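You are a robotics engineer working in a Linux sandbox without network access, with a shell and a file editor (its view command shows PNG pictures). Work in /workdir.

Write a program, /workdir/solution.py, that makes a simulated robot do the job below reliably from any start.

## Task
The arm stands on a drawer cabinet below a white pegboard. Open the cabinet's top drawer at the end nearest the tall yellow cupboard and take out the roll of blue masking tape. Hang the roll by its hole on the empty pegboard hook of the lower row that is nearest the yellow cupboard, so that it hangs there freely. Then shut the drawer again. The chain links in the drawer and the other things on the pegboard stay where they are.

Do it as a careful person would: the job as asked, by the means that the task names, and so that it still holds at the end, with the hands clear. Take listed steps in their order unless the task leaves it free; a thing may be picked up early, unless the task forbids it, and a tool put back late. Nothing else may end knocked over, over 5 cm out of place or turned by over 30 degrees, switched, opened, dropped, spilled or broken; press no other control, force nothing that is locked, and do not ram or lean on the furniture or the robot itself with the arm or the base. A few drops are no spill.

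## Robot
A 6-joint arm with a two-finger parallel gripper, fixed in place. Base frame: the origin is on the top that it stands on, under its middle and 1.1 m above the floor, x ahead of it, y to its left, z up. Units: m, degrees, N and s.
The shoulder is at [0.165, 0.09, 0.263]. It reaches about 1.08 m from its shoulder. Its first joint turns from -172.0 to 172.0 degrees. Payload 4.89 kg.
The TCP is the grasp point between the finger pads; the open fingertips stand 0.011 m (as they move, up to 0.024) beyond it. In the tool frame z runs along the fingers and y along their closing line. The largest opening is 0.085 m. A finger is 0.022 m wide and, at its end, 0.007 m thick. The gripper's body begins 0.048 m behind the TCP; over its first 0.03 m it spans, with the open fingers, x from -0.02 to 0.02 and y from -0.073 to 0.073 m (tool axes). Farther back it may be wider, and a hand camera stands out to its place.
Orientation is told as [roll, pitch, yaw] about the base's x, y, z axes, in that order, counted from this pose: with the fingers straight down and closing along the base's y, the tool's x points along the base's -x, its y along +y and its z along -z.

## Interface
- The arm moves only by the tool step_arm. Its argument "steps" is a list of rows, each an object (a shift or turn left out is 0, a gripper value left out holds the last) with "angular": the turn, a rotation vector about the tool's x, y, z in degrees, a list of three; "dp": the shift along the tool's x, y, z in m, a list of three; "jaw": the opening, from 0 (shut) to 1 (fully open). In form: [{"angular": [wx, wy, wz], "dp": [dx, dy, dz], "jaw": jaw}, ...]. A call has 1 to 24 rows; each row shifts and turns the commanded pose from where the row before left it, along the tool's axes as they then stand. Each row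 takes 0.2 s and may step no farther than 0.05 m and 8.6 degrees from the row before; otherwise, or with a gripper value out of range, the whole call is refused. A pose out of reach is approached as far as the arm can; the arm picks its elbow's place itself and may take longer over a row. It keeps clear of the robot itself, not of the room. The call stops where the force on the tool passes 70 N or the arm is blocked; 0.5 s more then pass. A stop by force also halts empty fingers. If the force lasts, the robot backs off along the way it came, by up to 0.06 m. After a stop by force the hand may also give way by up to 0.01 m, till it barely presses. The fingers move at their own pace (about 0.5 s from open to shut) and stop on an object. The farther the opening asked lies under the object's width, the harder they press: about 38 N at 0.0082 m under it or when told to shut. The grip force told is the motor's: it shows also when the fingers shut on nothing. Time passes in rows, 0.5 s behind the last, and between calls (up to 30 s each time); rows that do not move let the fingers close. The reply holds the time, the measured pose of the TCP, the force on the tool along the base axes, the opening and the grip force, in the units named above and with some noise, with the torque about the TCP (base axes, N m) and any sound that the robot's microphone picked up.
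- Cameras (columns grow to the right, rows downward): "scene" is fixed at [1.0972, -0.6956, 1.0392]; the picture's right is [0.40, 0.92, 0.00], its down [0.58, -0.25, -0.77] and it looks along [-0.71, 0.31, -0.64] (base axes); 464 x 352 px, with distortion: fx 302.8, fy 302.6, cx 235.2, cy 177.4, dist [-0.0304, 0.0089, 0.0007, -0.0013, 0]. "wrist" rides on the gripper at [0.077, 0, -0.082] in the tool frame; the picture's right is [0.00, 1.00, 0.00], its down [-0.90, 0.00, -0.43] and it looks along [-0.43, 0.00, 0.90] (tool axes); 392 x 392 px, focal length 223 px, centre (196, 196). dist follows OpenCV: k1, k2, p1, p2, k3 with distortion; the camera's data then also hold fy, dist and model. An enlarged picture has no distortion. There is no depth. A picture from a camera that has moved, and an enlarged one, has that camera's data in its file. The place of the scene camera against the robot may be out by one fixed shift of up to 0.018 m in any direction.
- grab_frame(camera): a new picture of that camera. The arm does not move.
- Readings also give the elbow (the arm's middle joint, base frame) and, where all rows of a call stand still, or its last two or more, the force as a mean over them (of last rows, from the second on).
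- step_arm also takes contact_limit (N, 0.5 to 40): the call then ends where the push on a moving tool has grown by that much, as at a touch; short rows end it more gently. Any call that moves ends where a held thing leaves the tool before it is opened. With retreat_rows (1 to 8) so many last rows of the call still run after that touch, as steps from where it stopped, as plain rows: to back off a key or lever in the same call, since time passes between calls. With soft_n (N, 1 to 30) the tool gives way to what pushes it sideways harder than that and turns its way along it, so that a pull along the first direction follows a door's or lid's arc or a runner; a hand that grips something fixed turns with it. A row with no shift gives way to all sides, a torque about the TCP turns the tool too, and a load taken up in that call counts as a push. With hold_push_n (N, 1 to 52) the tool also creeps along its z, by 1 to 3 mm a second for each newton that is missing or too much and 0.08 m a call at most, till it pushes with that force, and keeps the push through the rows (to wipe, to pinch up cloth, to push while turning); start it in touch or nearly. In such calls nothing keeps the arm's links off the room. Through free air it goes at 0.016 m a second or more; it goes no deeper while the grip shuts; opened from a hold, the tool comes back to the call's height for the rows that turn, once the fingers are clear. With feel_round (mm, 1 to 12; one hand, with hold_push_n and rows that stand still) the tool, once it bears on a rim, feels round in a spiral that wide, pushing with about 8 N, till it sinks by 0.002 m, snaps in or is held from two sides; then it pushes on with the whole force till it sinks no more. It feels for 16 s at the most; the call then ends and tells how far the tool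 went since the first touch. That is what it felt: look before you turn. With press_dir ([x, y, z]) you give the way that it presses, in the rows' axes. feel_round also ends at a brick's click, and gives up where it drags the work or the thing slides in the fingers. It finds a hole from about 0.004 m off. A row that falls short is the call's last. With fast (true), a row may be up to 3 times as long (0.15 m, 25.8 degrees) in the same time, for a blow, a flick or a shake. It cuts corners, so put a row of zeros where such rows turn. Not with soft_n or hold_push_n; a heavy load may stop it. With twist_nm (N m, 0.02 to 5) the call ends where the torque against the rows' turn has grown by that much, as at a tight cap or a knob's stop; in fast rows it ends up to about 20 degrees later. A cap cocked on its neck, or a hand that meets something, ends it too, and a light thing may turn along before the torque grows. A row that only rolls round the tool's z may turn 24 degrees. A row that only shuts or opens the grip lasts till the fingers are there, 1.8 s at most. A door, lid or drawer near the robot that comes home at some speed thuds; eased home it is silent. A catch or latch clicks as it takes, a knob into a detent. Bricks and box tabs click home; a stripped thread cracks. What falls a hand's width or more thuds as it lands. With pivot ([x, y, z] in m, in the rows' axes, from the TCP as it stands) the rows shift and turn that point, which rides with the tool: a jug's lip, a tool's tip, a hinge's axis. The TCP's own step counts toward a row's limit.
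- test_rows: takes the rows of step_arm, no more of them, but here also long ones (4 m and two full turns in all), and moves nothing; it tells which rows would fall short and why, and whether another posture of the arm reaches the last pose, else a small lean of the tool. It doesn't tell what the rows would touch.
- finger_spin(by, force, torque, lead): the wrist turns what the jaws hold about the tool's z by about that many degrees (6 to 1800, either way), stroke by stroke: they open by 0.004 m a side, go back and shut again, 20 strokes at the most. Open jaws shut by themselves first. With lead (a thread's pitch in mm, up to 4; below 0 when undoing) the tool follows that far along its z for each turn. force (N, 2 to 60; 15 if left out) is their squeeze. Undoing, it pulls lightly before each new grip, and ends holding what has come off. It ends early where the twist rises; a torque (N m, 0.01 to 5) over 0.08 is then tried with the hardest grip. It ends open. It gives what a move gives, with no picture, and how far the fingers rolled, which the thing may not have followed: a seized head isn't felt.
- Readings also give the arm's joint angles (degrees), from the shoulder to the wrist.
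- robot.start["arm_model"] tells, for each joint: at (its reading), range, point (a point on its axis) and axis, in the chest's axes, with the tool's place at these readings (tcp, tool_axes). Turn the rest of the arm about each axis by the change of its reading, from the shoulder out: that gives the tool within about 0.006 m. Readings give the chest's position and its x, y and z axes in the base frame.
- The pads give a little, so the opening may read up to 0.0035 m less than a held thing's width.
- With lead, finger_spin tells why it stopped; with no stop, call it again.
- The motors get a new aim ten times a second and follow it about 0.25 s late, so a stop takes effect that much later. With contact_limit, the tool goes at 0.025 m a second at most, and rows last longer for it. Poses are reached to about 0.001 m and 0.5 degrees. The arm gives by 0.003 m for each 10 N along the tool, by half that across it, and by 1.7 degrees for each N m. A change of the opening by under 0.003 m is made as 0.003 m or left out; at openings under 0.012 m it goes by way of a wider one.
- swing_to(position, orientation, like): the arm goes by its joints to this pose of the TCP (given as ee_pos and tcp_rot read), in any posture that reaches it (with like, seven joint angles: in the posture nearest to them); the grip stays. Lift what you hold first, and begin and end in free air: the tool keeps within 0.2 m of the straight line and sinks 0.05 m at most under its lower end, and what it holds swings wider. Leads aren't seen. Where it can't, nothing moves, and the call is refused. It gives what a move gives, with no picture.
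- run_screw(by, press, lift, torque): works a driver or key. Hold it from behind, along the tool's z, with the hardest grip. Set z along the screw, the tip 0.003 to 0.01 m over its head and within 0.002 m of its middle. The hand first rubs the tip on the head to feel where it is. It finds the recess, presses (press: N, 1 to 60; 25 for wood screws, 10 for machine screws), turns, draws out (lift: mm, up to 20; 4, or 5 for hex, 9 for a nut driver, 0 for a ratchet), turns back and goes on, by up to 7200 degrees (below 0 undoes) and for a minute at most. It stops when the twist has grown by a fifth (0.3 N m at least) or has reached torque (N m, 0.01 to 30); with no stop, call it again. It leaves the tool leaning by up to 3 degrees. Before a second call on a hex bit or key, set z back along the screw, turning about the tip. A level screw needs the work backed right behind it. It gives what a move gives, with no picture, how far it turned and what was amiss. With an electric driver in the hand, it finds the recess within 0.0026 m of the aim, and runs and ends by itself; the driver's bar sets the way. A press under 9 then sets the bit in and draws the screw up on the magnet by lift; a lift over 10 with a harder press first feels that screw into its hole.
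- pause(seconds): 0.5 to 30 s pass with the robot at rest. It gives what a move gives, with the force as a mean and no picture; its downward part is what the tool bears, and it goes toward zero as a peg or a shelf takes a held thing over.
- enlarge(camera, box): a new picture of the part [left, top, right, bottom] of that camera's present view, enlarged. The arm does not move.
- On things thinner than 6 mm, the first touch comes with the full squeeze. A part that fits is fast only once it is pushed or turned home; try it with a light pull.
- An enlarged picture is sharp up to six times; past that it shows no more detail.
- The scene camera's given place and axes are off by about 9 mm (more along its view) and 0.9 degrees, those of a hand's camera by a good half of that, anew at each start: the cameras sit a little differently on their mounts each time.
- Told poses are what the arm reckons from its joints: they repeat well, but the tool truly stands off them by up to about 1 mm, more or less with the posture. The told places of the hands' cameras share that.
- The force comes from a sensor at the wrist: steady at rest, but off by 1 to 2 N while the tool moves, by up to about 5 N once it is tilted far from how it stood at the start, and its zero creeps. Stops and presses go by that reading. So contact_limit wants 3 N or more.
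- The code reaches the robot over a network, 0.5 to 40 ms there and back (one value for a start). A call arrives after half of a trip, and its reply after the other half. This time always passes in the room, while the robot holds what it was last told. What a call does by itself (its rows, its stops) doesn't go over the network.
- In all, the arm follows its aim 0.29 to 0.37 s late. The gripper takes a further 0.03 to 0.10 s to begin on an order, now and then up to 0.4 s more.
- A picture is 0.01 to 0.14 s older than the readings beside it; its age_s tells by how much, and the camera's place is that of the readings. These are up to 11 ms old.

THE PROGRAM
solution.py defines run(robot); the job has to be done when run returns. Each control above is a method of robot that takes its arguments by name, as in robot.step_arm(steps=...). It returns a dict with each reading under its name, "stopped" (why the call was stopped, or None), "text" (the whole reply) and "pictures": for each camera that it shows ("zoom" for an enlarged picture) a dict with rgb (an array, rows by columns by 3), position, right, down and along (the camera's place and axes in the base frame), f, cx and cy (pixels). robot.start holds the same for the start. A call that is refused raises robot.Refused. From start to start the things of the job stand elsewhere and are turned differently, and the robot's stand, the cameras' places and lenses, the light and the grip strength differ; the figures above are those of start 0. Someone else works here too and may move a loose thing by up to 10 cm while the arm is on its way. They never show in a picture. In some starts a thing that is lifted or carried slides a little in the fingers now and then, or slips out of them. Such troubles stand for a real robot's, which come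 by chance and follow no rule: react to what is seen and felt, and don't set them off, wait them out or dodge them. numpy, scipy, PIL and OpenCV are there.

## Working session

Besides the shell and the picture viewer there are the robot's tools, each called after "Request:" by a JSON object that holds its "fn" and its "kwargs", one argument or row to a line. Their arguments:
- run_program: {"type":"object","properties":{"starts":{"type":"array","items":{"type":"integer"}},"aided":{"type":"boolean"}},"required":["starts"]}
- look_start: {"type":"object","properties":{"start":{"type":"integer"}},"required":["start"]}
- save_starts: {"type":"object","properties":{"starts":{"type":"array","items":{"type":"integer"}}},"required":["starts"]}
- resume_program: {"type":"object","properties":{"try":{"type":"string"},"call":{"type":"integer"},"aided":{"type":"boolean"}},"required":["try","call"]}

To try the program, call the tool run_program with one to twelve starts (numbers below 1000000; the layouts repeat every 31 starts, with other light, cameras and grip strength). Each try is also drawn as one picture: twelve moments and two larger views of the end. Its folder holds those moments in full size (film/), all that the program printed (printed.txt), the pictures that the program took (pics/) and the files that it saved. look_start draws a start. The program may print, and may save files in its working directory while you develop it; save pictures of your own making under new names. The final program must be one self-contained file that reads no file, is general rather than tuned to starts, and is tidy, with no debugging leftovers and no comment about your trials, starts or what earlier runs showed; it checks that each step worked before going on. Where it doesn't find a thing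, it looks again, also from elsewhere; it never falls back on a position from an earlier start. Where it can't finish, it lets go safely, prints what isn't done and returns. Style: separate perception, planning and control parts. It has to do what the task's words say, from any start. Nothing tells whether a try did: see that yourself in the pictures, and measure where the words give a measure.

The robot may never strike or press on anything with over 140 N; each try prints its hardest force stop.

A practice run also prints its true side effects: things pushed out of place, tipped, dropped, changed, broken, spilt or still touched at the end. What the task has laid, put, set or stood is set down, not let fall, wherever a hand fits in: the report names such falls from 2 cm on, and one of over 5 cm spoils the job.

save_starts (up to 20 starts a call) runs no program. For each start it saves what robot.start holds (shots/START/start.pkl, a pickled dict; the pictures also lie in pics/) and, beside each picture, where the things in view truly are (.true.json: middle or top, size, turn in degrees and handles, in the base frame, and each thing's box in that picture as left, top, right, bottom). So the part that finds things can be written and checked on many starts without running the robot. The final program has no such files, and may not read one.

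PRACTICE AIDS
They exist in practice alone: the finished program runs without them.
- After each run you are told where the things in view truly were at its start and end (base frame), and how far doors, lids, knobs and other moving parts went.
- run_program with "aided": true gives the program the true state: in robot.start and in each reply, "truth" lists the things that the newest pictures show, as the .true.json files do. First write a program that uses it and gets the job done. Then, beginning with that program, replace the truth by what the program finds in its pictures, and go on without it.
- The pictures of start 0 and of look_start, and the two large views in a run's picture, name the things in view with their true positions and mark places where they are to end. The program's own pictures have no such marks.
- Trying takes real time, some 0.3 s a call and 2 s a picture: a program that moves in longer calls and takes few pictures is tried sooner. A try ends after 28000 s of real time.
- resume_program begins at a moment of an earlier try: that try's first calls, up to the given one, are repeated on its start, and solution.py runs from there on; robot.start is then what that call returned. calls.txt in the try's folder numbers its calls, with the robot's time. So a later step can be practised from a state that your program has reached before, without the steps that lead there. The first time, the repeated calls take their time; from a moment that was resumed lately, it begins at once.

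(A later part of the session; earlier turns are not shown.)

Request:
{"fn": "run_program", "kwargs": {
  "starts": [3301,8457,19930,46218,73551,155902,289464,361775,482039,640513,803387,977121]
}}

```text
start 3301: the program ran to its end; ended at 170 s after 115 calls; force stops 0; side effects: none; picture: runs/029_start3301/film.png
truly, at the start (base frame, m): sixth left heavy drawer middle [0.437, -0.426, -0.099], slid to 0.0 (shut 0.0, open 0.35); bottom left tool board hook top [0.266, -0.75, 0.622], turned 135.0 degrees; duct tape middle [0.087, -0.57, 0.585], turned -56.0 degrees
truly, at the end (base frame, m): sixth left heavy drawer middle [0.437, -0.426, -0.099], slid to -0.0 (shut 0.0, open 0.35); masking tape middle [0.265, -0.752, 0.587], turned -38.0 degrees; bottom left tool board hook top [0.266, -0.75, 0.622], turned 135.0 degrees
truly, parts that move: sixth left heavy drawer slides from 0 (shut) to 350 (open) mm: 0 at the start, 0 to 322.6 on the way, -0 at the end; fifth left heavy drawer slides from 0 (shut) to 350 (open) mm: 0 at the start, 0 to 0 on the way, 0 at the end; fourth left heavy drawer slides from 0 (shut) to 350 (open) mm: 0 at the start, 0 to 0 on the way, 0 at the end
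The roll hangs on the hook and the drawer is shut.

start 8457: the program ran to its end; ended at 163 s after 109 calls; force stops 0; side effects: none; picture: runs/029_start8457/film.png
truly, at the start (base frame, m): sixth left heavy drawer middle [0.437, -0.497, -0.099], slid to 0.0 (shut 0.0, open 0.35); bottom left tool board hook top [0.266, -0.821, 0.622], turned 135.0 degrees
truly, at the end (base frame, m): sixth left heavy drawer middle [0.437, -0.497, -0.099], slid to -0.0 (shut 0.0, open 0.35); masking tape middle [0.263, -0.822, 0.586], turned -32.0 degrees; bottom left tool board hook top [0.266, -0.821, 0.622], turned 135.0 degrees
truly, parts that move: sixth left heavy drawer slides from 0 (shut) to 350 (open) mm: 0 at the start, 0 to 323.4 on the way, -0 at the end; fifth left heavy drawer slides from 0 (shut) to 350 (open) mm: 0 at the start, 0 to 0 on the way, 0 at the end; fourth left heavy drawer slides from 0 (shut) to 350 (open) mm: 0 at the start, 0 to 0 on the way, 0 at the end
The roll hangs on the hook and the drawer is shut.

start 19930: the program ran to its end; ended at 175 s after 114 calls; force stops 0; side effects: none; picture: runs/029_start19930/film.png
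truly, at the start (base frame, m): sixth left heavy drawer middle [0.472, -0.461, -0.099], slid to 0.0 (shut 0.0, open 0.35); bottom left tool board hook top [0.301, -0.785, 0.622], turned 135.0 degrees; duct tape middle [0.122, -0.605, 0.585], turned -56.0 degrees; adjustable spanner middle [0.161, -0.672, 0.727], turned 50.0 degrees; pipe wrench middle [-0.1, -0.396, 0.665], turned 64.0 degrees
truly, at the end (base frame, m): sixth left heavy drawer middle [0.472, -0.461, -0.099], slid to 0.0 (shut 0.0, open 0.35); masking tape middle [0.301, -0.784, 0.586], turned -31.0 degrees; bottom left tool board hook top [0.301, -0.785, 0.622], turned 135.0 degrees
truly, parts that move: sixth left heavy drawer slides from 0 (shut) to 350 (open) mm: 0 at the start, 0 to 323.4 on the way, 0 at the end; fifth left heavy drawer slides from 0 (shut) to 350 (open) mm: 0 at the start, 0 to 0 on the way, 0 at the end; fourth left heavy drawer slides from 0 (shut) to 350 (open) mm: 0 at the start, 0 to 0 on the way, 0 at the end
The roll hangs on the hook and the drawer is shut.

start 46218: the program ran to its end; ended at 174 s after 114 calls; force stops 0; side effects: none; picture: runs/029_start46218/film.png
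truly, at the start (base frame, m): sixth left heavy drawer middle [0.472, -0.461, -0.099], slid to 0.0 (shut 0.0, open 0.35); bottom left tool board hook top [0.301, -0.785, 0.622], turned 135.0 degrees; duct tape middle [0.122, -0.605, 0.585], turned -56.0 degrees; pipe wrench middle [-0.1, -0.396, 0.665], turned 64.0 degrees; adjustable spanner middle [0.161, -0.672, 0.727], turned 50.0 degrees
truly, at the end (base frame, m): sixth left heavy drawer middle [0.472, -0.461, -0.099], slid to -0.0 (shut 0.0, open 0.35); masking tape middle [0.3, -0.786, 0.586], turned -34.0 degrees; bottom left tool board hook top [0.301, -0.785, 0.622], turned 135.0 degrees
truly, parts that move: sixth left heavy drawer slides from 0 (shut) to 350 (open) mm: 0 at the start, 0 to 322.2 on the way, -0 at the end; fifth left heavy drawer slides from 0 (shut) to 350 (open) mm: 0 at the start, 0 to 0 on the way, 0 at the end; fourth left heavy drawer slides from 0 (shut) to 350 (open) mm: 0 at the start, 0 to 0 on the way, 0 at the end
The roll hangs on the hook and the drawer is shut.

start 73551: the program ran to its end; ended at 176 s after 114 calls; force stops 0; side effects: none; picture: runs/029_start73551/film.png
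truly, at the start (base frame, m): sixth left heavy drawer middle [0.436, -0.497, -0.099], slid to 0.0 (shut 0.0, open 0.35); bottom left tool board hook top [0.266, -0.821, 0.622], turned 135.0 degrees; duct tape middle [0.087, -0.641, 0.585], turned -56.0 degrees; pipe wrench middle [-0.136, -0.431, 0.665], turned 64.0 degrees; adjustable spanner middle [0.126, -0.708, 0.727], turned 50.0 degrees
truly, at the end (base frame, m): sixth left heavy drawer middle [0.436, -0.497, -0.099], slid to -0.0 (shut 0.0, open 0.35); masking tape middle [0.265, -0.821, 0.586], turned -35.0 degrees; bottom left tool board hook top [0.266, -0.821, 0.622], turned 135.0 degrees
truly, parts that move: sixth left heavy drawer slides from 0 (shut) to 350 (open) mm: 0 at the start, 0 to 322.9 on the way, -0 at the end; fifth left heavy drawer slides from 0 (shut) to 350 (open) mm: 0 at the start, 0 to 0 on the way, 0 at the end; fourth left heavy drawer slides from 0 (shut) to 350 (open) mm: 0 at the start, 0 to 0 on the way, 0 at the end
The roll hangs on the hook and the drawer is shut.

start 155902: the program ran to its end; ended at 172 s after 111 calls; force stops 0; side effects: none; picture: runs/029_start155902/film.png
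truly, at the start (base frame, m): sixth left heavy drawer middle [0.437, -0.426, -0.099], slid to 0.0 (shut 0.0, open 0.35); bottom left tool board hook top [0.266, -0.75, 0.622], turned 135.0 degrees
truly, at the end (base frame, m): sixth left heavy drawer middle [0.437, -0.426, -0.099], slid to -0.0 (shut 0.0, open 0.35); masking tape middle [0.263, -0.754, 0.586], turned -40.0 degrees; bottom left tool board hook top [0.266, -0.75, 0.622], turned 135.0 degrees
truly, parts that move: sixth left heavy drawer slides from 0 (shut) to 350 (open) mm: 0 at the start, 0 to 325 on the way, -0 at the end; fifth left heavy drawer slides from 0 (shut) to 350 (open) mm: 0 at the start, 0 to 0 on the way, 0 at the end; fourth left heavy drawer slides from 0 (shut) to 350 (open) mm: 0 at the start, 0 to 0 on the way, 0 at the end
The roll hangs on the hook and the drawer is shut.

start 289464: the program ran to its end; ended at 169 s after 111 calls; force stops 0; side effects: none; picture: runs/029_start289464/film.png
truly, at the start (base frame, m): sixth left heavy drawer middle [0.472, -0.461, -0.099], slid to 0.0 (shut 0.0, open 0.35); bottom left tool board hook top [0.301, -0.785, 0.622], turned 135.0 degrees
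truly, at the end (base frame, m): sixth left heavy drawer middle [0.472, -0.461, -0.099], slid to 0.0 (shut 0.0, open 0.35); masking tape middle [0.302, -0.786, 0.586], turned -37.0 degrees; bottom left tool board hook top [0.301, -0.785, 0.622], turned 135.0 degrees
truly, parts that move: sixth left heavy drawer slides from 0 (shut) to 350 (open) mm: 0 at the start, 0 to 323.5 on the way, 0 at the end; fifth left heavy drawer slides from 0 (shut) to 350 (open) mm: 0 at the start, 0 to 0 on the way, 0 at the end; fourth left heavy drawer slides from 0 (shut) to 350 (open) mm: 0 at the start, 0 to 0 on the way, 0 at the end
The roll hangs on the hook and the drawer is shut.

start 361775: the program ran to its end; ended at 174 s after 114 calls; force stops 0; side effects: none; picture: runs/029_start361775/film.png
truly, at the start (base frame, m): sixth left heavy drawer middle [0.472, -0.462, -0.099], slid to 0.0 (shut 0.0, open 0.35); bottom left tool board hook top [0.301, -0.785, 0.622], turned 135.0 degrees; duct tape middle [0.122, -0.605, 0.585], turned -56.0 degrees; pipe wrench middle [-0.1, -0.396, 0.665], turned 64.0 degrees; adjustable spanner middle [0.161, -0.672, 0.727], turned 50.0 degrees
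truly, at the end (base frame, m): sixth left heavy drawer middle [0.472, -0.462, -0.099], slid to -0.0 (shut 0.0, open 0.35); masking tape middle [0.3, -0.786, 0.586], turned -34.0 degrees; bottom left tool board hook top [0.301, -0.785, 0.622], turned 135.0 degrees
truly, parts that move: sixth left heavy drawer slides from 0 (shut) to 350 (open) mm: 0 at the start, 0 to 322.4 on the way, -0 at the end; fifth left heavy drawer slides from 0 (shut) to 350 (open) mm: 0 at the start, 0 to 0 on the way, 0 at the end; fourth left heavy drawer slides from 0 (shut) to 350 (open) mm: 0 at the start, 0 to 0 on the way, 0 at the end
The roll hangs on the hook and the drawer is shut.

start 482039: the program ran to its end; ended at 172 s after 114 calls; force stops 0; side effects: none; picture: runs/029_start482039/film.png
truly, at the start (base frame, m): sixth left heavy drawer middle [0.472, -0.461, -0.099], slid to 0.0 (shut 0.0, open 0.35); bottom left tool board hook top [0.301, -0.785, 0.622], turned 135.0 degrees; duct tape middle [0.122, -0.605, 0.585], turned -56.0 degrees; pipe wrench middle [-0.1, -0.396, 0.665], turned 64.0 degrees; adjustable spanner middle [0.161, -0.672, 0.727], turned 50.0 degrees
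truly, at the end (base frame, m): sixth left heavy drawer middle [0.472, -0.461, -0.099], slid to 0.0 (shut 0.0, open 0.35); masking tape middle [0.3, -0.786, 0.586], turned -34.0 degrees; bottom left tool board hook top [0.301, -0.785, 0.622], turned 135.0 degrees
truly, parts that move: sixth left heavy drawer slides from 0 (shut) to 350 (open) mm: 0 at the start, 0 to 322.7 on the way, 0 at the end; fifth left heavy drawer slides from 0 (shut) to 350 (open) mm: 0 at the start, 0 to 0 on the way, 0 at the end; fourth left heavy drawer slides from 0 (shut) to 350 (open) mm: 0 at the start, 0 to 0 on the way, 0 at the end
The roll hangs on the hook and the drawer is shut.

start 640513: the program ran to its end; ended at 178 s after 114 calls; force stops 0; side effects: none; picture: runs/029_start640513/film.png
truly, at the start (base frame, m): sixth left heavy drawer middle [0.437, -0.497, -0.099], slid to 0.0 (shut 0.0, open 0.35); bottom left tool board hook top [0.266, -0.821, 0.622], turned 135.0 degrees; duct tape middle [0.087, -0.641, 0.585], turned -56.0 degrees; adjustable spanner middle [0.126, -0.708, 0.727], turned 50.0 degrees; pipe wrench middle [-0.135, -0.431, 0.665], turned 64.0 degrees
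truly, at the end (base frame, m): sixth left heavy drawer middle [0.437, -0.497, -0.099], slid to -0.0 (shut 0.0, open 0.35); masking tape middle [0.265, -0.822, 0.586], turned -35.0 degrees; bottom left tool board hook top [0.266, -0.821, 0.622], turned 135.0 degrees
truly, parts that move: sixth left heavy drawer slides from 0 (shut) to 350 (open) mm: 0 at the start, 0 to 322.9 on the way, -0 at the end; fifth left heavy drawer slides from 0 (shut) to 350 (open) mm: 0 at the start, 0 to 0 on the way, 0 at the end; fourth left heavy drawer slides from 0 (shut) to 350 (open) mm: 0 at the start, 0 to 0 on the way, 0 at the end
The roll hangs on the hook and the drawer is shut.

start 803387: the program ran to its end; ended at 173 s after 115 calls; force stops 0; side effects: none; picture: runs/029_start803387/film.png
truly, at the start (base frame, m): sixth left heavy drawer middle [0.436, -0.497, -0.099], slid to 0.0 (shut 0.0, open 0.35); bottom left tool board hook top [0.266, -0.821, 0.622], turned 135.0 degrees; duct tape middle [0.087, -0.641, 0.585], turned -56.0 degrees; adjustable spanner middle [0.126, -0.708, 0.727], turned 50.0 degrees; pipe wrench middle [-0.136, -0.431, 0.665], turned 64.0 degrees; duct tape middle [-0.254, -0.299, 0.788], turned -56.0 degrees; duct tape middle [-0.254, -0.299, 0.586], turned -56.0 degrees
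truly, at the end (base frame, m): sixth left heavy drawer middle [0.436, -0.497, -0.099], slid to -0.0 (shut 0.0, open 0.35); masking tape middle [0.265, -0.822, 0.586], turned -37.0 degrees; bottom left tool board hook top [0.266, -0.821, 0.622], turned 135.0 degrees
truly, parts that move: sixth left heavy drawer slides from 0 (shut) to 350 (open) mm: 0 at the start, 0 to 322.9 on the way, -0 at the end; fifth left heavy drawer slides from 0 (shut) to 350 (open) mm: 0 at the start, 0 to 0 on the way, 0 at the end; fourth left heavy drawer slides from 0 (shut) to 350 (open) mm: 0 at the start, 0 to 0 on the way, 0 at the end
The roll hangs on the hook and the drawer is shut.

start 977121: the program ran to its end; ended at 164 s after 110 calls; force stops 0; side effects: none; picture: runs/029_start977121/film.png
truly, at the start (base frame, m): sixth left heavy drawer middle [0.436, -0.497, -0.099], slid to 0.0 (shut 0.0, open 0.35); bottom left tool board hook top [0.266, -0.821, 0.622], turned 135.0 degrees
truly, at the end (base frame, m): sixth left heavy drawer middle [0.436, -0.497, -0.099], slid to -0.0 (shut 0.0, open 0.35); masking tape middle [0.264, -0.822, 0.586], turned -34.0 degrees; bottom left tool board hook top [0.266, -0.821, 0.622], turned 135.0 degrees
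truly, parts that move: sixth left heavy drawer slides from 0 (shut) to 350 (open) mm: 0 at the start, 0 to 322.9 on the way, -0 at the end; fifth left heavy drawer slides from 0 (shut) to 350 (open) mm: 0 at the start, 0 to 0 on the way, 0 at the end; fourth left heavy drawer slides from 0 (shut) to 350 (open) mm: 0 at the start, 0 to 0 on the way, 0 at the end
The roll hangs on the hook and the drawer is shut.
```

Request:
{"fn": "run_program", "kwargs": {
  "starts": [4409,11876,27013,58642,99107,183529,231998,338460,529871,701234,856003,945618]
}}

```text
start 4409: the program ran to its end; ended at 167 s after 114 calls; force stops 0; side effects: none; picture: runs/030_start4409/film.png
truly, at the start (base frame, m): sixth left heavy drawer middle [0.437, -0.497, -0.099], slid to 0.0 (shut 0.0, open 0.35); bottom left tool board hook top [0.266, -0.821, 0.622], turned 135.0 degrees; duct tape middle [0.087, -0.641, 0.585], turned -56.0 degrees; pipe wrench middle [-0.135, -0.431, 0.665], turned 64.0 degrees; adjustable spanner middle [0.126, -0.708, 0.727], turned 50.0 degrees; duct tape middle [-0.254, -0.299, 0.586], turned -56.0 degrees
truly, at the end (base frame, m): sixth left heavy drawer middle [0.437, -0.497, -0.099], slid to 0.0 (shut 0.0, open 0.35); masking tape middle [0.265, -0.821, 0.587], turned 16.0 degrees; bottom left tool board hook top [0.266, -0.821, 0.622], turned 135.0 degrees
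truly, parts that move: sixth left heavy drawer slides from 0 (shut) to 350 (open) mm: 0 at the start, 0 to 322.8 on the way, 0 at the end; fifth left heavy drawer slides from 0 (shut) to 350 (open) mm: 0 at the start, 0 to 0 on the way, 0 at the end; fourth left heavy drawer slides from 0 (shut) to 350 (open) mm: 0 at the start, 0 to 0 on the way, 0 at the end
The roll hangs on the hook and the drawer is shut.

start 11876: the program ran to its end; ended at 169 s after 111 calls; force stops 0; side effects: none; picture: runs/030_start11876/film.png
truly, at the start (base frame, m): sixth left heavy drawer middle [0.436, -0.426, -0.099], slid to 0.0 (shut 0.0, open 0.35); bottom left tool board hook top [0.266, -0.75, 0.622], turned 135.0 degrees
truly, at the end (base frame, m): sixth left heavy drawer middle [0.436, -0.426, -0.099], slid to -0.0 (shut 0.0, open 0.35); masking tape middle [0.265, -0.75, 0.586], turned -33.0 degrees; bottom left tool board hook top [0.266, -0.75, 0.622], turned 135.0 degrees
truly, parts that move: sixth left heavy drawer slides from 0 (shut) to 350 (open) mm: 0 at the start, 0 to 323.5 on the way, -0 at the end; fifth left heavy drawer slides from 0 (shut) to 350 (open) mm: 0 at the start, 0 to 0 on the way, 0 at the end; fourth left heavy drawer slides from 0 (shut) to 350 (open) mm: 0 at the start, 0 to 0 on the way, 0 at the end
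The roll hangs on the hook and the drawer is shut.

start 27013: the program ran to its end; ended at 171 s after 111 calls; force stops 0; side effects: none; picture: runs/030_start27013/film.png
truly, at the start (base frame, m): sixth left heavy drawer middle [0.437, -0.426, -0.099], slid to 0.0 (shut 0.0, open 0.35); bottom left tool board hook top [0.266, -0.75, 0.622], turned 135.0 degrees
truly, at the end (base frame, m): sixth left heavy drawer middle [0.437, -0.426, -0.099], slid to -0.0 (shut 0.0, open 0.35); masking tape middle [0.264, -0.751, 0.586], turned -34.0 degrees; bottom left tool board hook top [0.266, -0.75, 0.622], turned 135.0 degrees
truly, parts that move: sixth left heavy drawer slides from 0 (shut) to 350 (open) mm: 0 at the start, 0 to 323.2 on the way, -0 at the end; fifth left heavy drawer slides from 0 (shut) to 350 (open) mm: 0 at the start, 0 to 0 on the way, 0 at the end; fourth left heavy drawer slides from 0 (shut) to 350 (open) mm: 0 at the start, 0 to 0 on the way, 0 at the end
The roll hangs on the hook and the drawer is shut.

start 58642: the program ran to its end; ended at 169 s after 111 calls; force stops 0; side effects: none; picture: runs/030_start58642/film.png
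truly, at the start (base frame, m): sixth left heavy drawer middle [0.437, -0.426, -0.099], slid to 0.0 (shut 0.0, open 0.35); bottom left tool board hook top [0.266, -0.75, 0.622], turned 135.0 degrees
truly, at the end (base frame, m): sixth left heavy drawer middle [0.437, -0.426, -0.099], slid to -0.0 (shut 0.0, open 0.35); masking tape middle [0.264, -0.751, 0.586], turned -33.0 degrees; bottom left tool board hook top [0.266, -0.75, 0.622], turned 135.0 degrees
truly, parts that move: sixth left heavy drawer slides from 0 (shut) to 350 (open) mm: 0 at the start, 0 to 322.4 on the way, -0 at the end; fifth left heavy drawer slides from 0 (shut) to 350 (open) mm: 0 at the start, 0 to 0 on the way, 0 at the end; fourth left heavy drawer slides from 0 (shut) to 350 (open) mm: 0 at the start, 0 to 0 on the way, 0 at the end
The roll hangs on the hook and the drawer is shut.

start 99107: the program ran to its end; ended at 213 s after 141 calls; force stops 0; side effects: none; picture: runs/030_start99107/film.png
truly, at the start (base frame, m): sixth left heavy drawer middle [0.436, -0.426, -0.099], slid to 0.0 (shut 0.0, open 0.35); bottom left tool board hook top [0.266, -0.75, 0.622], turned 135.0 degrees; duct tape middle [0.087, -0.57, 0.585], turned -56.0 degrees; adjustable spanner middle [0.126, -0.637, 0.727], turned 50.0 degrees
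truly, at the end (base frame, m): sixth left heavy drawer middle [0.436, -0.426, -0.099], slid to -0.0 (shut 0.0, open 0.35); masking tape middle [0.266, -0.75, 0.586], turned 125.0 degrees; bottom left tool board hook top [0.266, -0.75, 0.622], turned 135.0 degrees
truly, parts that move: sixth left heavy drawer slides from 0 (shut) to 350 (open) mm: 0 at the start, 0 to 321.4 on the way, -0 at the end; fifth left heavy drawer slides from 0 (shut) to 350 (open) mm: 0 at the start, 0 to 0 on the way, 0 at the end; fourth left heavy drawer slides from 0 (shut) to 350 (open) mm: 0 at the start, 0 to 0 on the way, 0 at the end
Setback: the fingers lost their hold.
Setback: the fingers did not get round the roll's wall.
The roll hangs on the hook and the drawer is shut.

start 183529: the program ran to its end; ended at 172 s after 114 calls; force stops 0; side effects: none; picture: runs/030_start183529/film.png
truly, at the start (base frame, m): sixth left heavy drawer middle [0.437, -0.426, -0.099], slid to 0.0 (shut 0.0, open 0.35); bottom left tool board hook top [0.266, -0.75, 0.622], turned 135.0 degrees; duct tape middle [0.087, -0.57, 0.585], turned -56.0 degrees; adjustable spanner middle [0.126, -0.637, 0.727], turned 50.0 degrees; pipe wrench middle [-0.136, -0.36, 0.665], turned 64.0 degrees
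truly, at the end (base frame, m): sixth left heavy drawer middle [0.437, -0.426, -0.099], slid to -0.0 (shut 0.0, open 0.35); masking tape middle [0.266, -0.749, 0.586], turned -34.0 degrees; bottom left tool board hook top [0.266, -0.75, 0.622], turned 135.0 degrees
truly, parts that move: sixth left heavy drawer slides from 0 (shut) to 350 (open) mm: 0 at the start, 0 to 322 on the way, -0 at the end; fifth left heavy drawer slides from 0 (shut) to 350 (open) mm: 0 at the start, 0 to 0 on the way, 0 at the end; fourth left heavy drawer slides from 0 (shut) to 350 (open) mm: 0 at the start, 0 to 0 on the way, 0 at the end
The roll hangs on the hook and the drawer is shut.

start 231998: the program ran to its end; ended at 172 s after 110 calls; force stops 0; side effects: none; picture: runs/030_start231998/film.png
truly, at the start (base frame, m): sixth left heavy drawer middle [0.436, -0.497, -0.099], slid to 0.0 (shut 0.0, open 0.35); bottom left tool board hook top [0.266, -0.821, 0.622], turned 135.0 degrees
truly, at the end (base frame, m): sixth left heavy drawer middle [0.436, -0.497, -0.099], slid to -0.0 (shut 0.0, open 0.35); masking tape middle [0.264, -0.821, 0.586], turned -32.0 degrees; bottom left tool board hook top [0.266, -0.821, 0.622], turned 135.0 degrees
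truly, parts that move: sixth left heavy drawer slides from 0 (shut) to 350 (open) mm: 0 at the start, 0 to 321.7 on the way, -0 at the end; fifth left heavy drawer slides from 0 (shut) to 350 (open) mm: 0 at the start, 0 to 0 on the way, 0 at the end; fourth left heavy drawer slides from 0 (shut) to 350 (open) mm: 0 at the start, 0 to 0 on the way, 0 at the end
The roll hangs on the hook and the drawer is shut.

start 338460: the program ran to its end; ended at 174 s after 114 calls; force stops 0; side effects: none; picture: runs/030_start338460/film.png
truly, at the start (base frame, m): sixth left heavy drawer middle [0.472, -0.461, -0.099], slid to 0.0 (shut 0.0, open 0.35); bottom left tool board hook top [0.301, -0.785, 0.622], turned 135.0 degrees; duct tape middle [0.122, -0.605, 0.585], turned -56.0 degrees; pipe wrench middle [-0.1, -0.396, 0.665], turned 64.0 degrees
truly, at the end (base frame, m): sixth left heavy drawer middle [0.472, -0.461, -0.099], slid to 0.0 (shut 0.0, open 0.35); masking tape middle [0.3, -0.786, 0.586], turned -34.0 degrees; bottom left tool board hook top [0.301, -0.785, 0.622], turned 135.0 degrees
truly, parts that move: sixth left heavy drawer slides from 0 (shut) to 350 (open) mm: 0 at the start, 0 to 323.4 on the way, 0 at the end; fifth left heavy drawer slides from 0 (shut) to 350 (open) mm: 0 at the start, 0 to 0 on the way, 0 at the end; fourth left heavy drawer slides from 0 (shut) to 350 (open) mm: 0 at the start, 0 to 0 on the way, 0 at the end
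The roll hangs on the hook and the drawer is shut.

start 529871: the program ran to its end; ended at 171 s after 110 calls; force stops 0; side effects: none; picture: runs/030_start529871/film.png
truly, at the start (base frame, m): sixth left heavy drawer middle [0.437, -0.497, -0.099], slid to 0.0 (shut 0.0, open 0.35); bottom left tool board hook top [0.266, -0.821, 0.622], turned 135.0 degrees
truly, at the end (base frame, m): sixth left heavy drawer middle [0.437, -0.497, -0.099], slid to -0.0 (shut 0.0, open 0.35); masking tape middle [0.265, -0.822, 0.586], turned -37.0 degrees; bottom left tool board hook top [0.266, -0.821, 0.622], turned 135.0 degrees
truly, parts that move: sixth left heavy drawer slides from 0 (shut) to 350 (open) mm: 0 at the start, 0 to 322.8 on the way, -0 at the end; fifth left heavy drawer slides from 0 (shut) to 350 (open) mm: 0 at the start, 0 to 0 on the way, 0 at the end; fourth left heavy drawer slides from 0 (shut) to 350 (open) mm: 0 at the start, 0 to 0 on the way, 0 at the end
The roll hangs on the hook and the drawer is shut.

start 701234: the program ran to its end; ended at 174 s after 111 calls; force stops 0; side effects: none; picture: runs/030_start701234/film.png
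truly, at the start (base frame, m): sixth left heavy drawer middle [0.472, -0.461, -0.099], slid to 0.0 (shut 0.0, open 0.35); bottom left tool board hook top [0.301, -0.785, 0.622], turned 135.0 degrees
truly, at the end (base frame, m): sixth left heavy drawer middle [0.472, -0.461, -0.099], slid to -0.0 (shut 0.0, open 0.35); masking tape middle [0.3, -0.786, 0.586], turned -35.0 degrees; bottom left tool board hook top [0.301, -0.785, 0.622], turned 135.0 degrees
truly, parts that move: sixth left heavy drawer slides from 0 (shut) to 350 (open) mm: 0 at the start, 0 to 322.1 on the way, -0 at the end; fifth left heavy drawer slides from 0 (shut) to 350 (open) mm: 0 at the start, 0 to 0 on the way, 0 at the end; fourth left heavy drawer slides from 0 (shut) to 350 (open) mm: 0 at the start, 0 to 0 on the way, 0 at the end
The roll hangs on the hook and the drawer is shut.

start 856003: the program ran to its end; ended at 174 s after 111 calls; force stops 0; side effects: none; picture: runs/030_start856003/film.png
truly, at the start (base frame, m): sixth left heavy drawer middle [0.436, -0.426, -0.099], slid to 0.0 (shut 0.0, open 0.35); bottom left tool board hook top [0.266, -0.75, 0.622], turned 135.0 degrees
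truly, at the end (base frame, m): sixth left heavy drawer middle [0.436, -0.426, -0.099], slid to 0.0 (shut 0.0, open 0.35); masking tape middle [0.264, -0.75, 0.586], turned -32.0 degrees; bottom left tool board hook top [0.266, -0.75, 0.622], turned 135.0 degrees
truly, parts that move: sixth left heavy drawer slides from 0 (shut) to 350 (open) mm: 0 at the start, 0 to 322.5 on the way, 0 at the end; fifth left heavy drawer slides from 0 (shut) to 350 (open) mm: 0 at the start, 0 to 0 on the way, 0 at the end; fourth left heavy drawer slides from 0 (shut) to 350 (open) mm: 0 at the start, 0 to 0 on the way, 0 at the end
The roll hangs on the hook and the drawer is shut.

start 945618: the program ran to its end; ended at 173 s after 114 calls; force stops 0; side effects: none; picture: runs/030_start945618/film.png
truly, at the start (base frame, m): sixth left heavy drawer middle [0.437, -0.497, -0.099], slid to 0.0 (shut 0.0, open 0.35); bottom left tool board hook top [0.266, -0.821, 0.622], turned 135.0 degrees; duct tape middle [0.087, -0.641, 0.585], turned -56.0 degrees; adjustable spanner middle [0.126, -0.708, 0.727], turned 50.0 degrees; pipe wrench middle [-0.135, -0.431, 0.665], turned 64.0 degrees
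truly, at the end (base frame, m): sixth left heavy drawer middle [0.437, -0.497, -0.099], slid to -0.0 (shut 0.0, open 0.35); masking tape middle [0.265, -0.822, 0.586], turned -35.0 degrees; bottom left tool board hook top [0.266, -0.821, 0.622], turned 135.0 degrees
truly, parts that move: sixth left heavy drawer slides from 0 (shut) to 350 (open) mm: 0 at the start, 0 to 323 on the way, -0 at the end; fifth left heavy drawer slides from 0 (shut) to 350 (open) mm: 0 at the start, 0 to 0 on the way, 0 at the end; fourth left heavy drawer slides from 0 (shut) to 350 (open) mm: 0 at the start, 0 to 0 on the way, 0 at the end
The roll hangs on the hook and the drawer is shut.
```

View /workdir/runs/029_start640513/film.png

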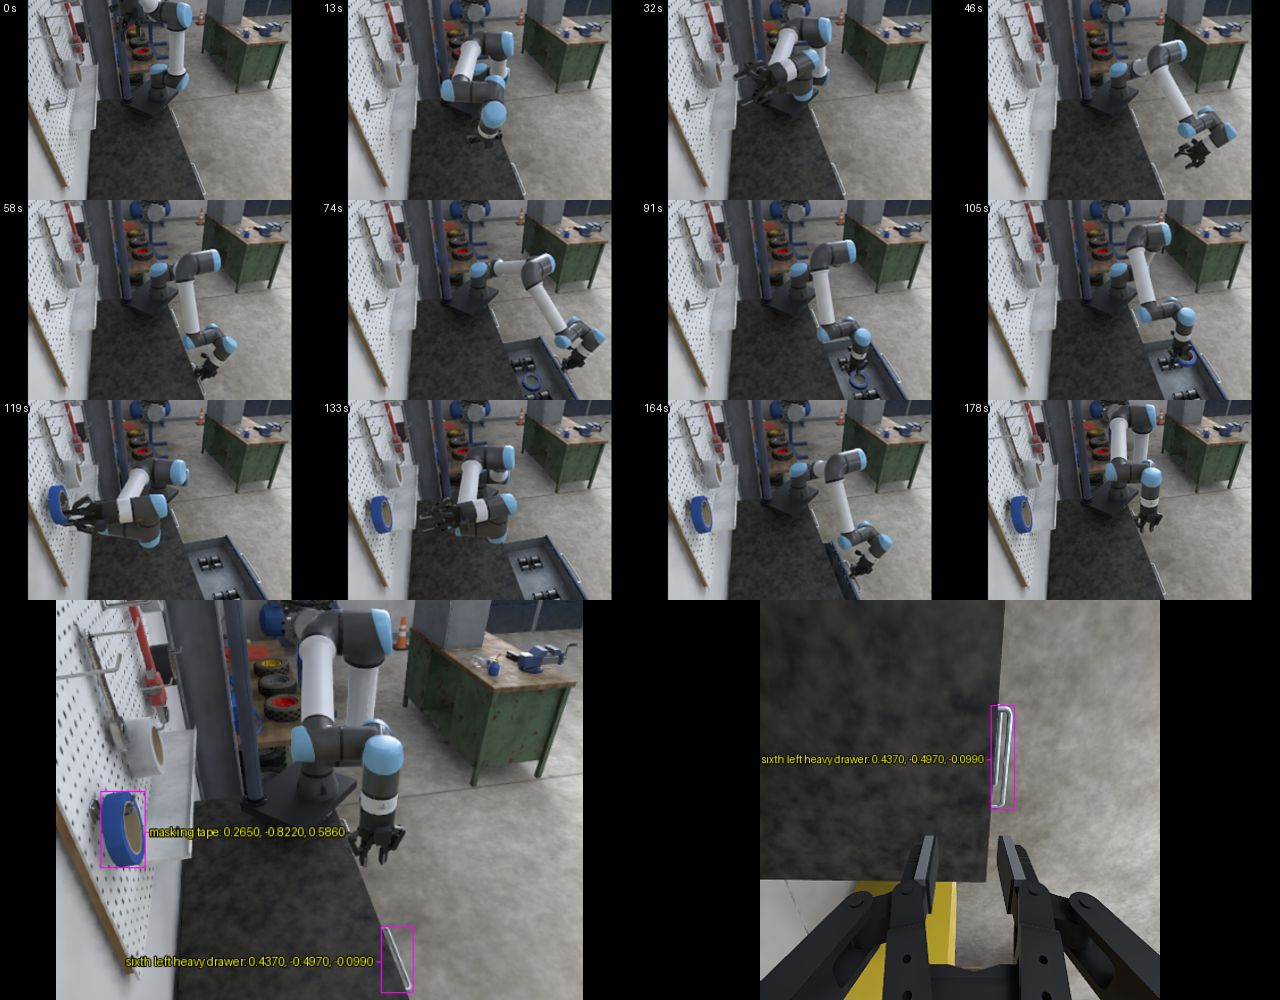

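```bash
cd /workdir && cmp solution.py runs/030_start99107/solution.py && python3 -c "
import cv2,numpy as np,glob
f=sorted(glob.glob('runs/030_start99107/pics/*_wrist.png'))[10:]
f=f[:11]+f[-1:]; print([x[-13:-10] for x in f])
a=[cv2.imread(x) for x in f]
cv2.imwrite('tmp/m.png',np.vstack([np.hstack(a[i:i+3]) for i in range(0,12,3)]))"
```

```text
['075', '081', '087', '095', '101', '111', '117', '123', '127', '131', '135', '147']
```

View /workdir/tmp/m.png

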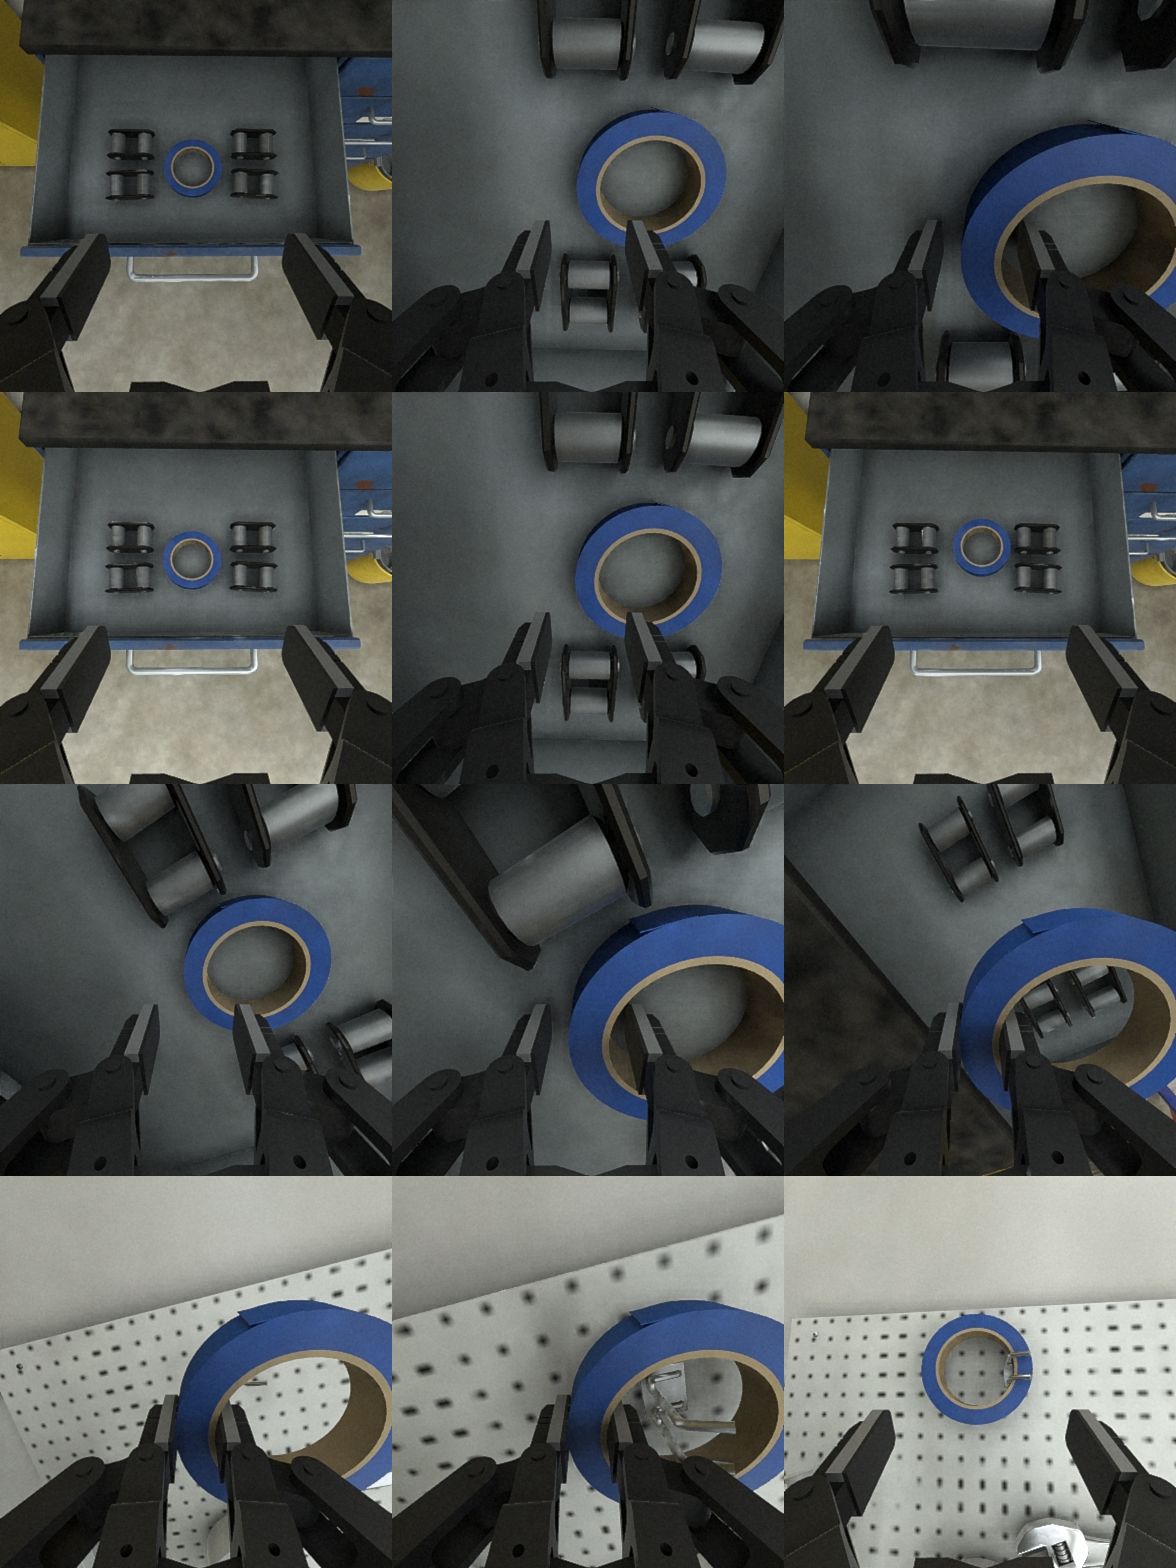

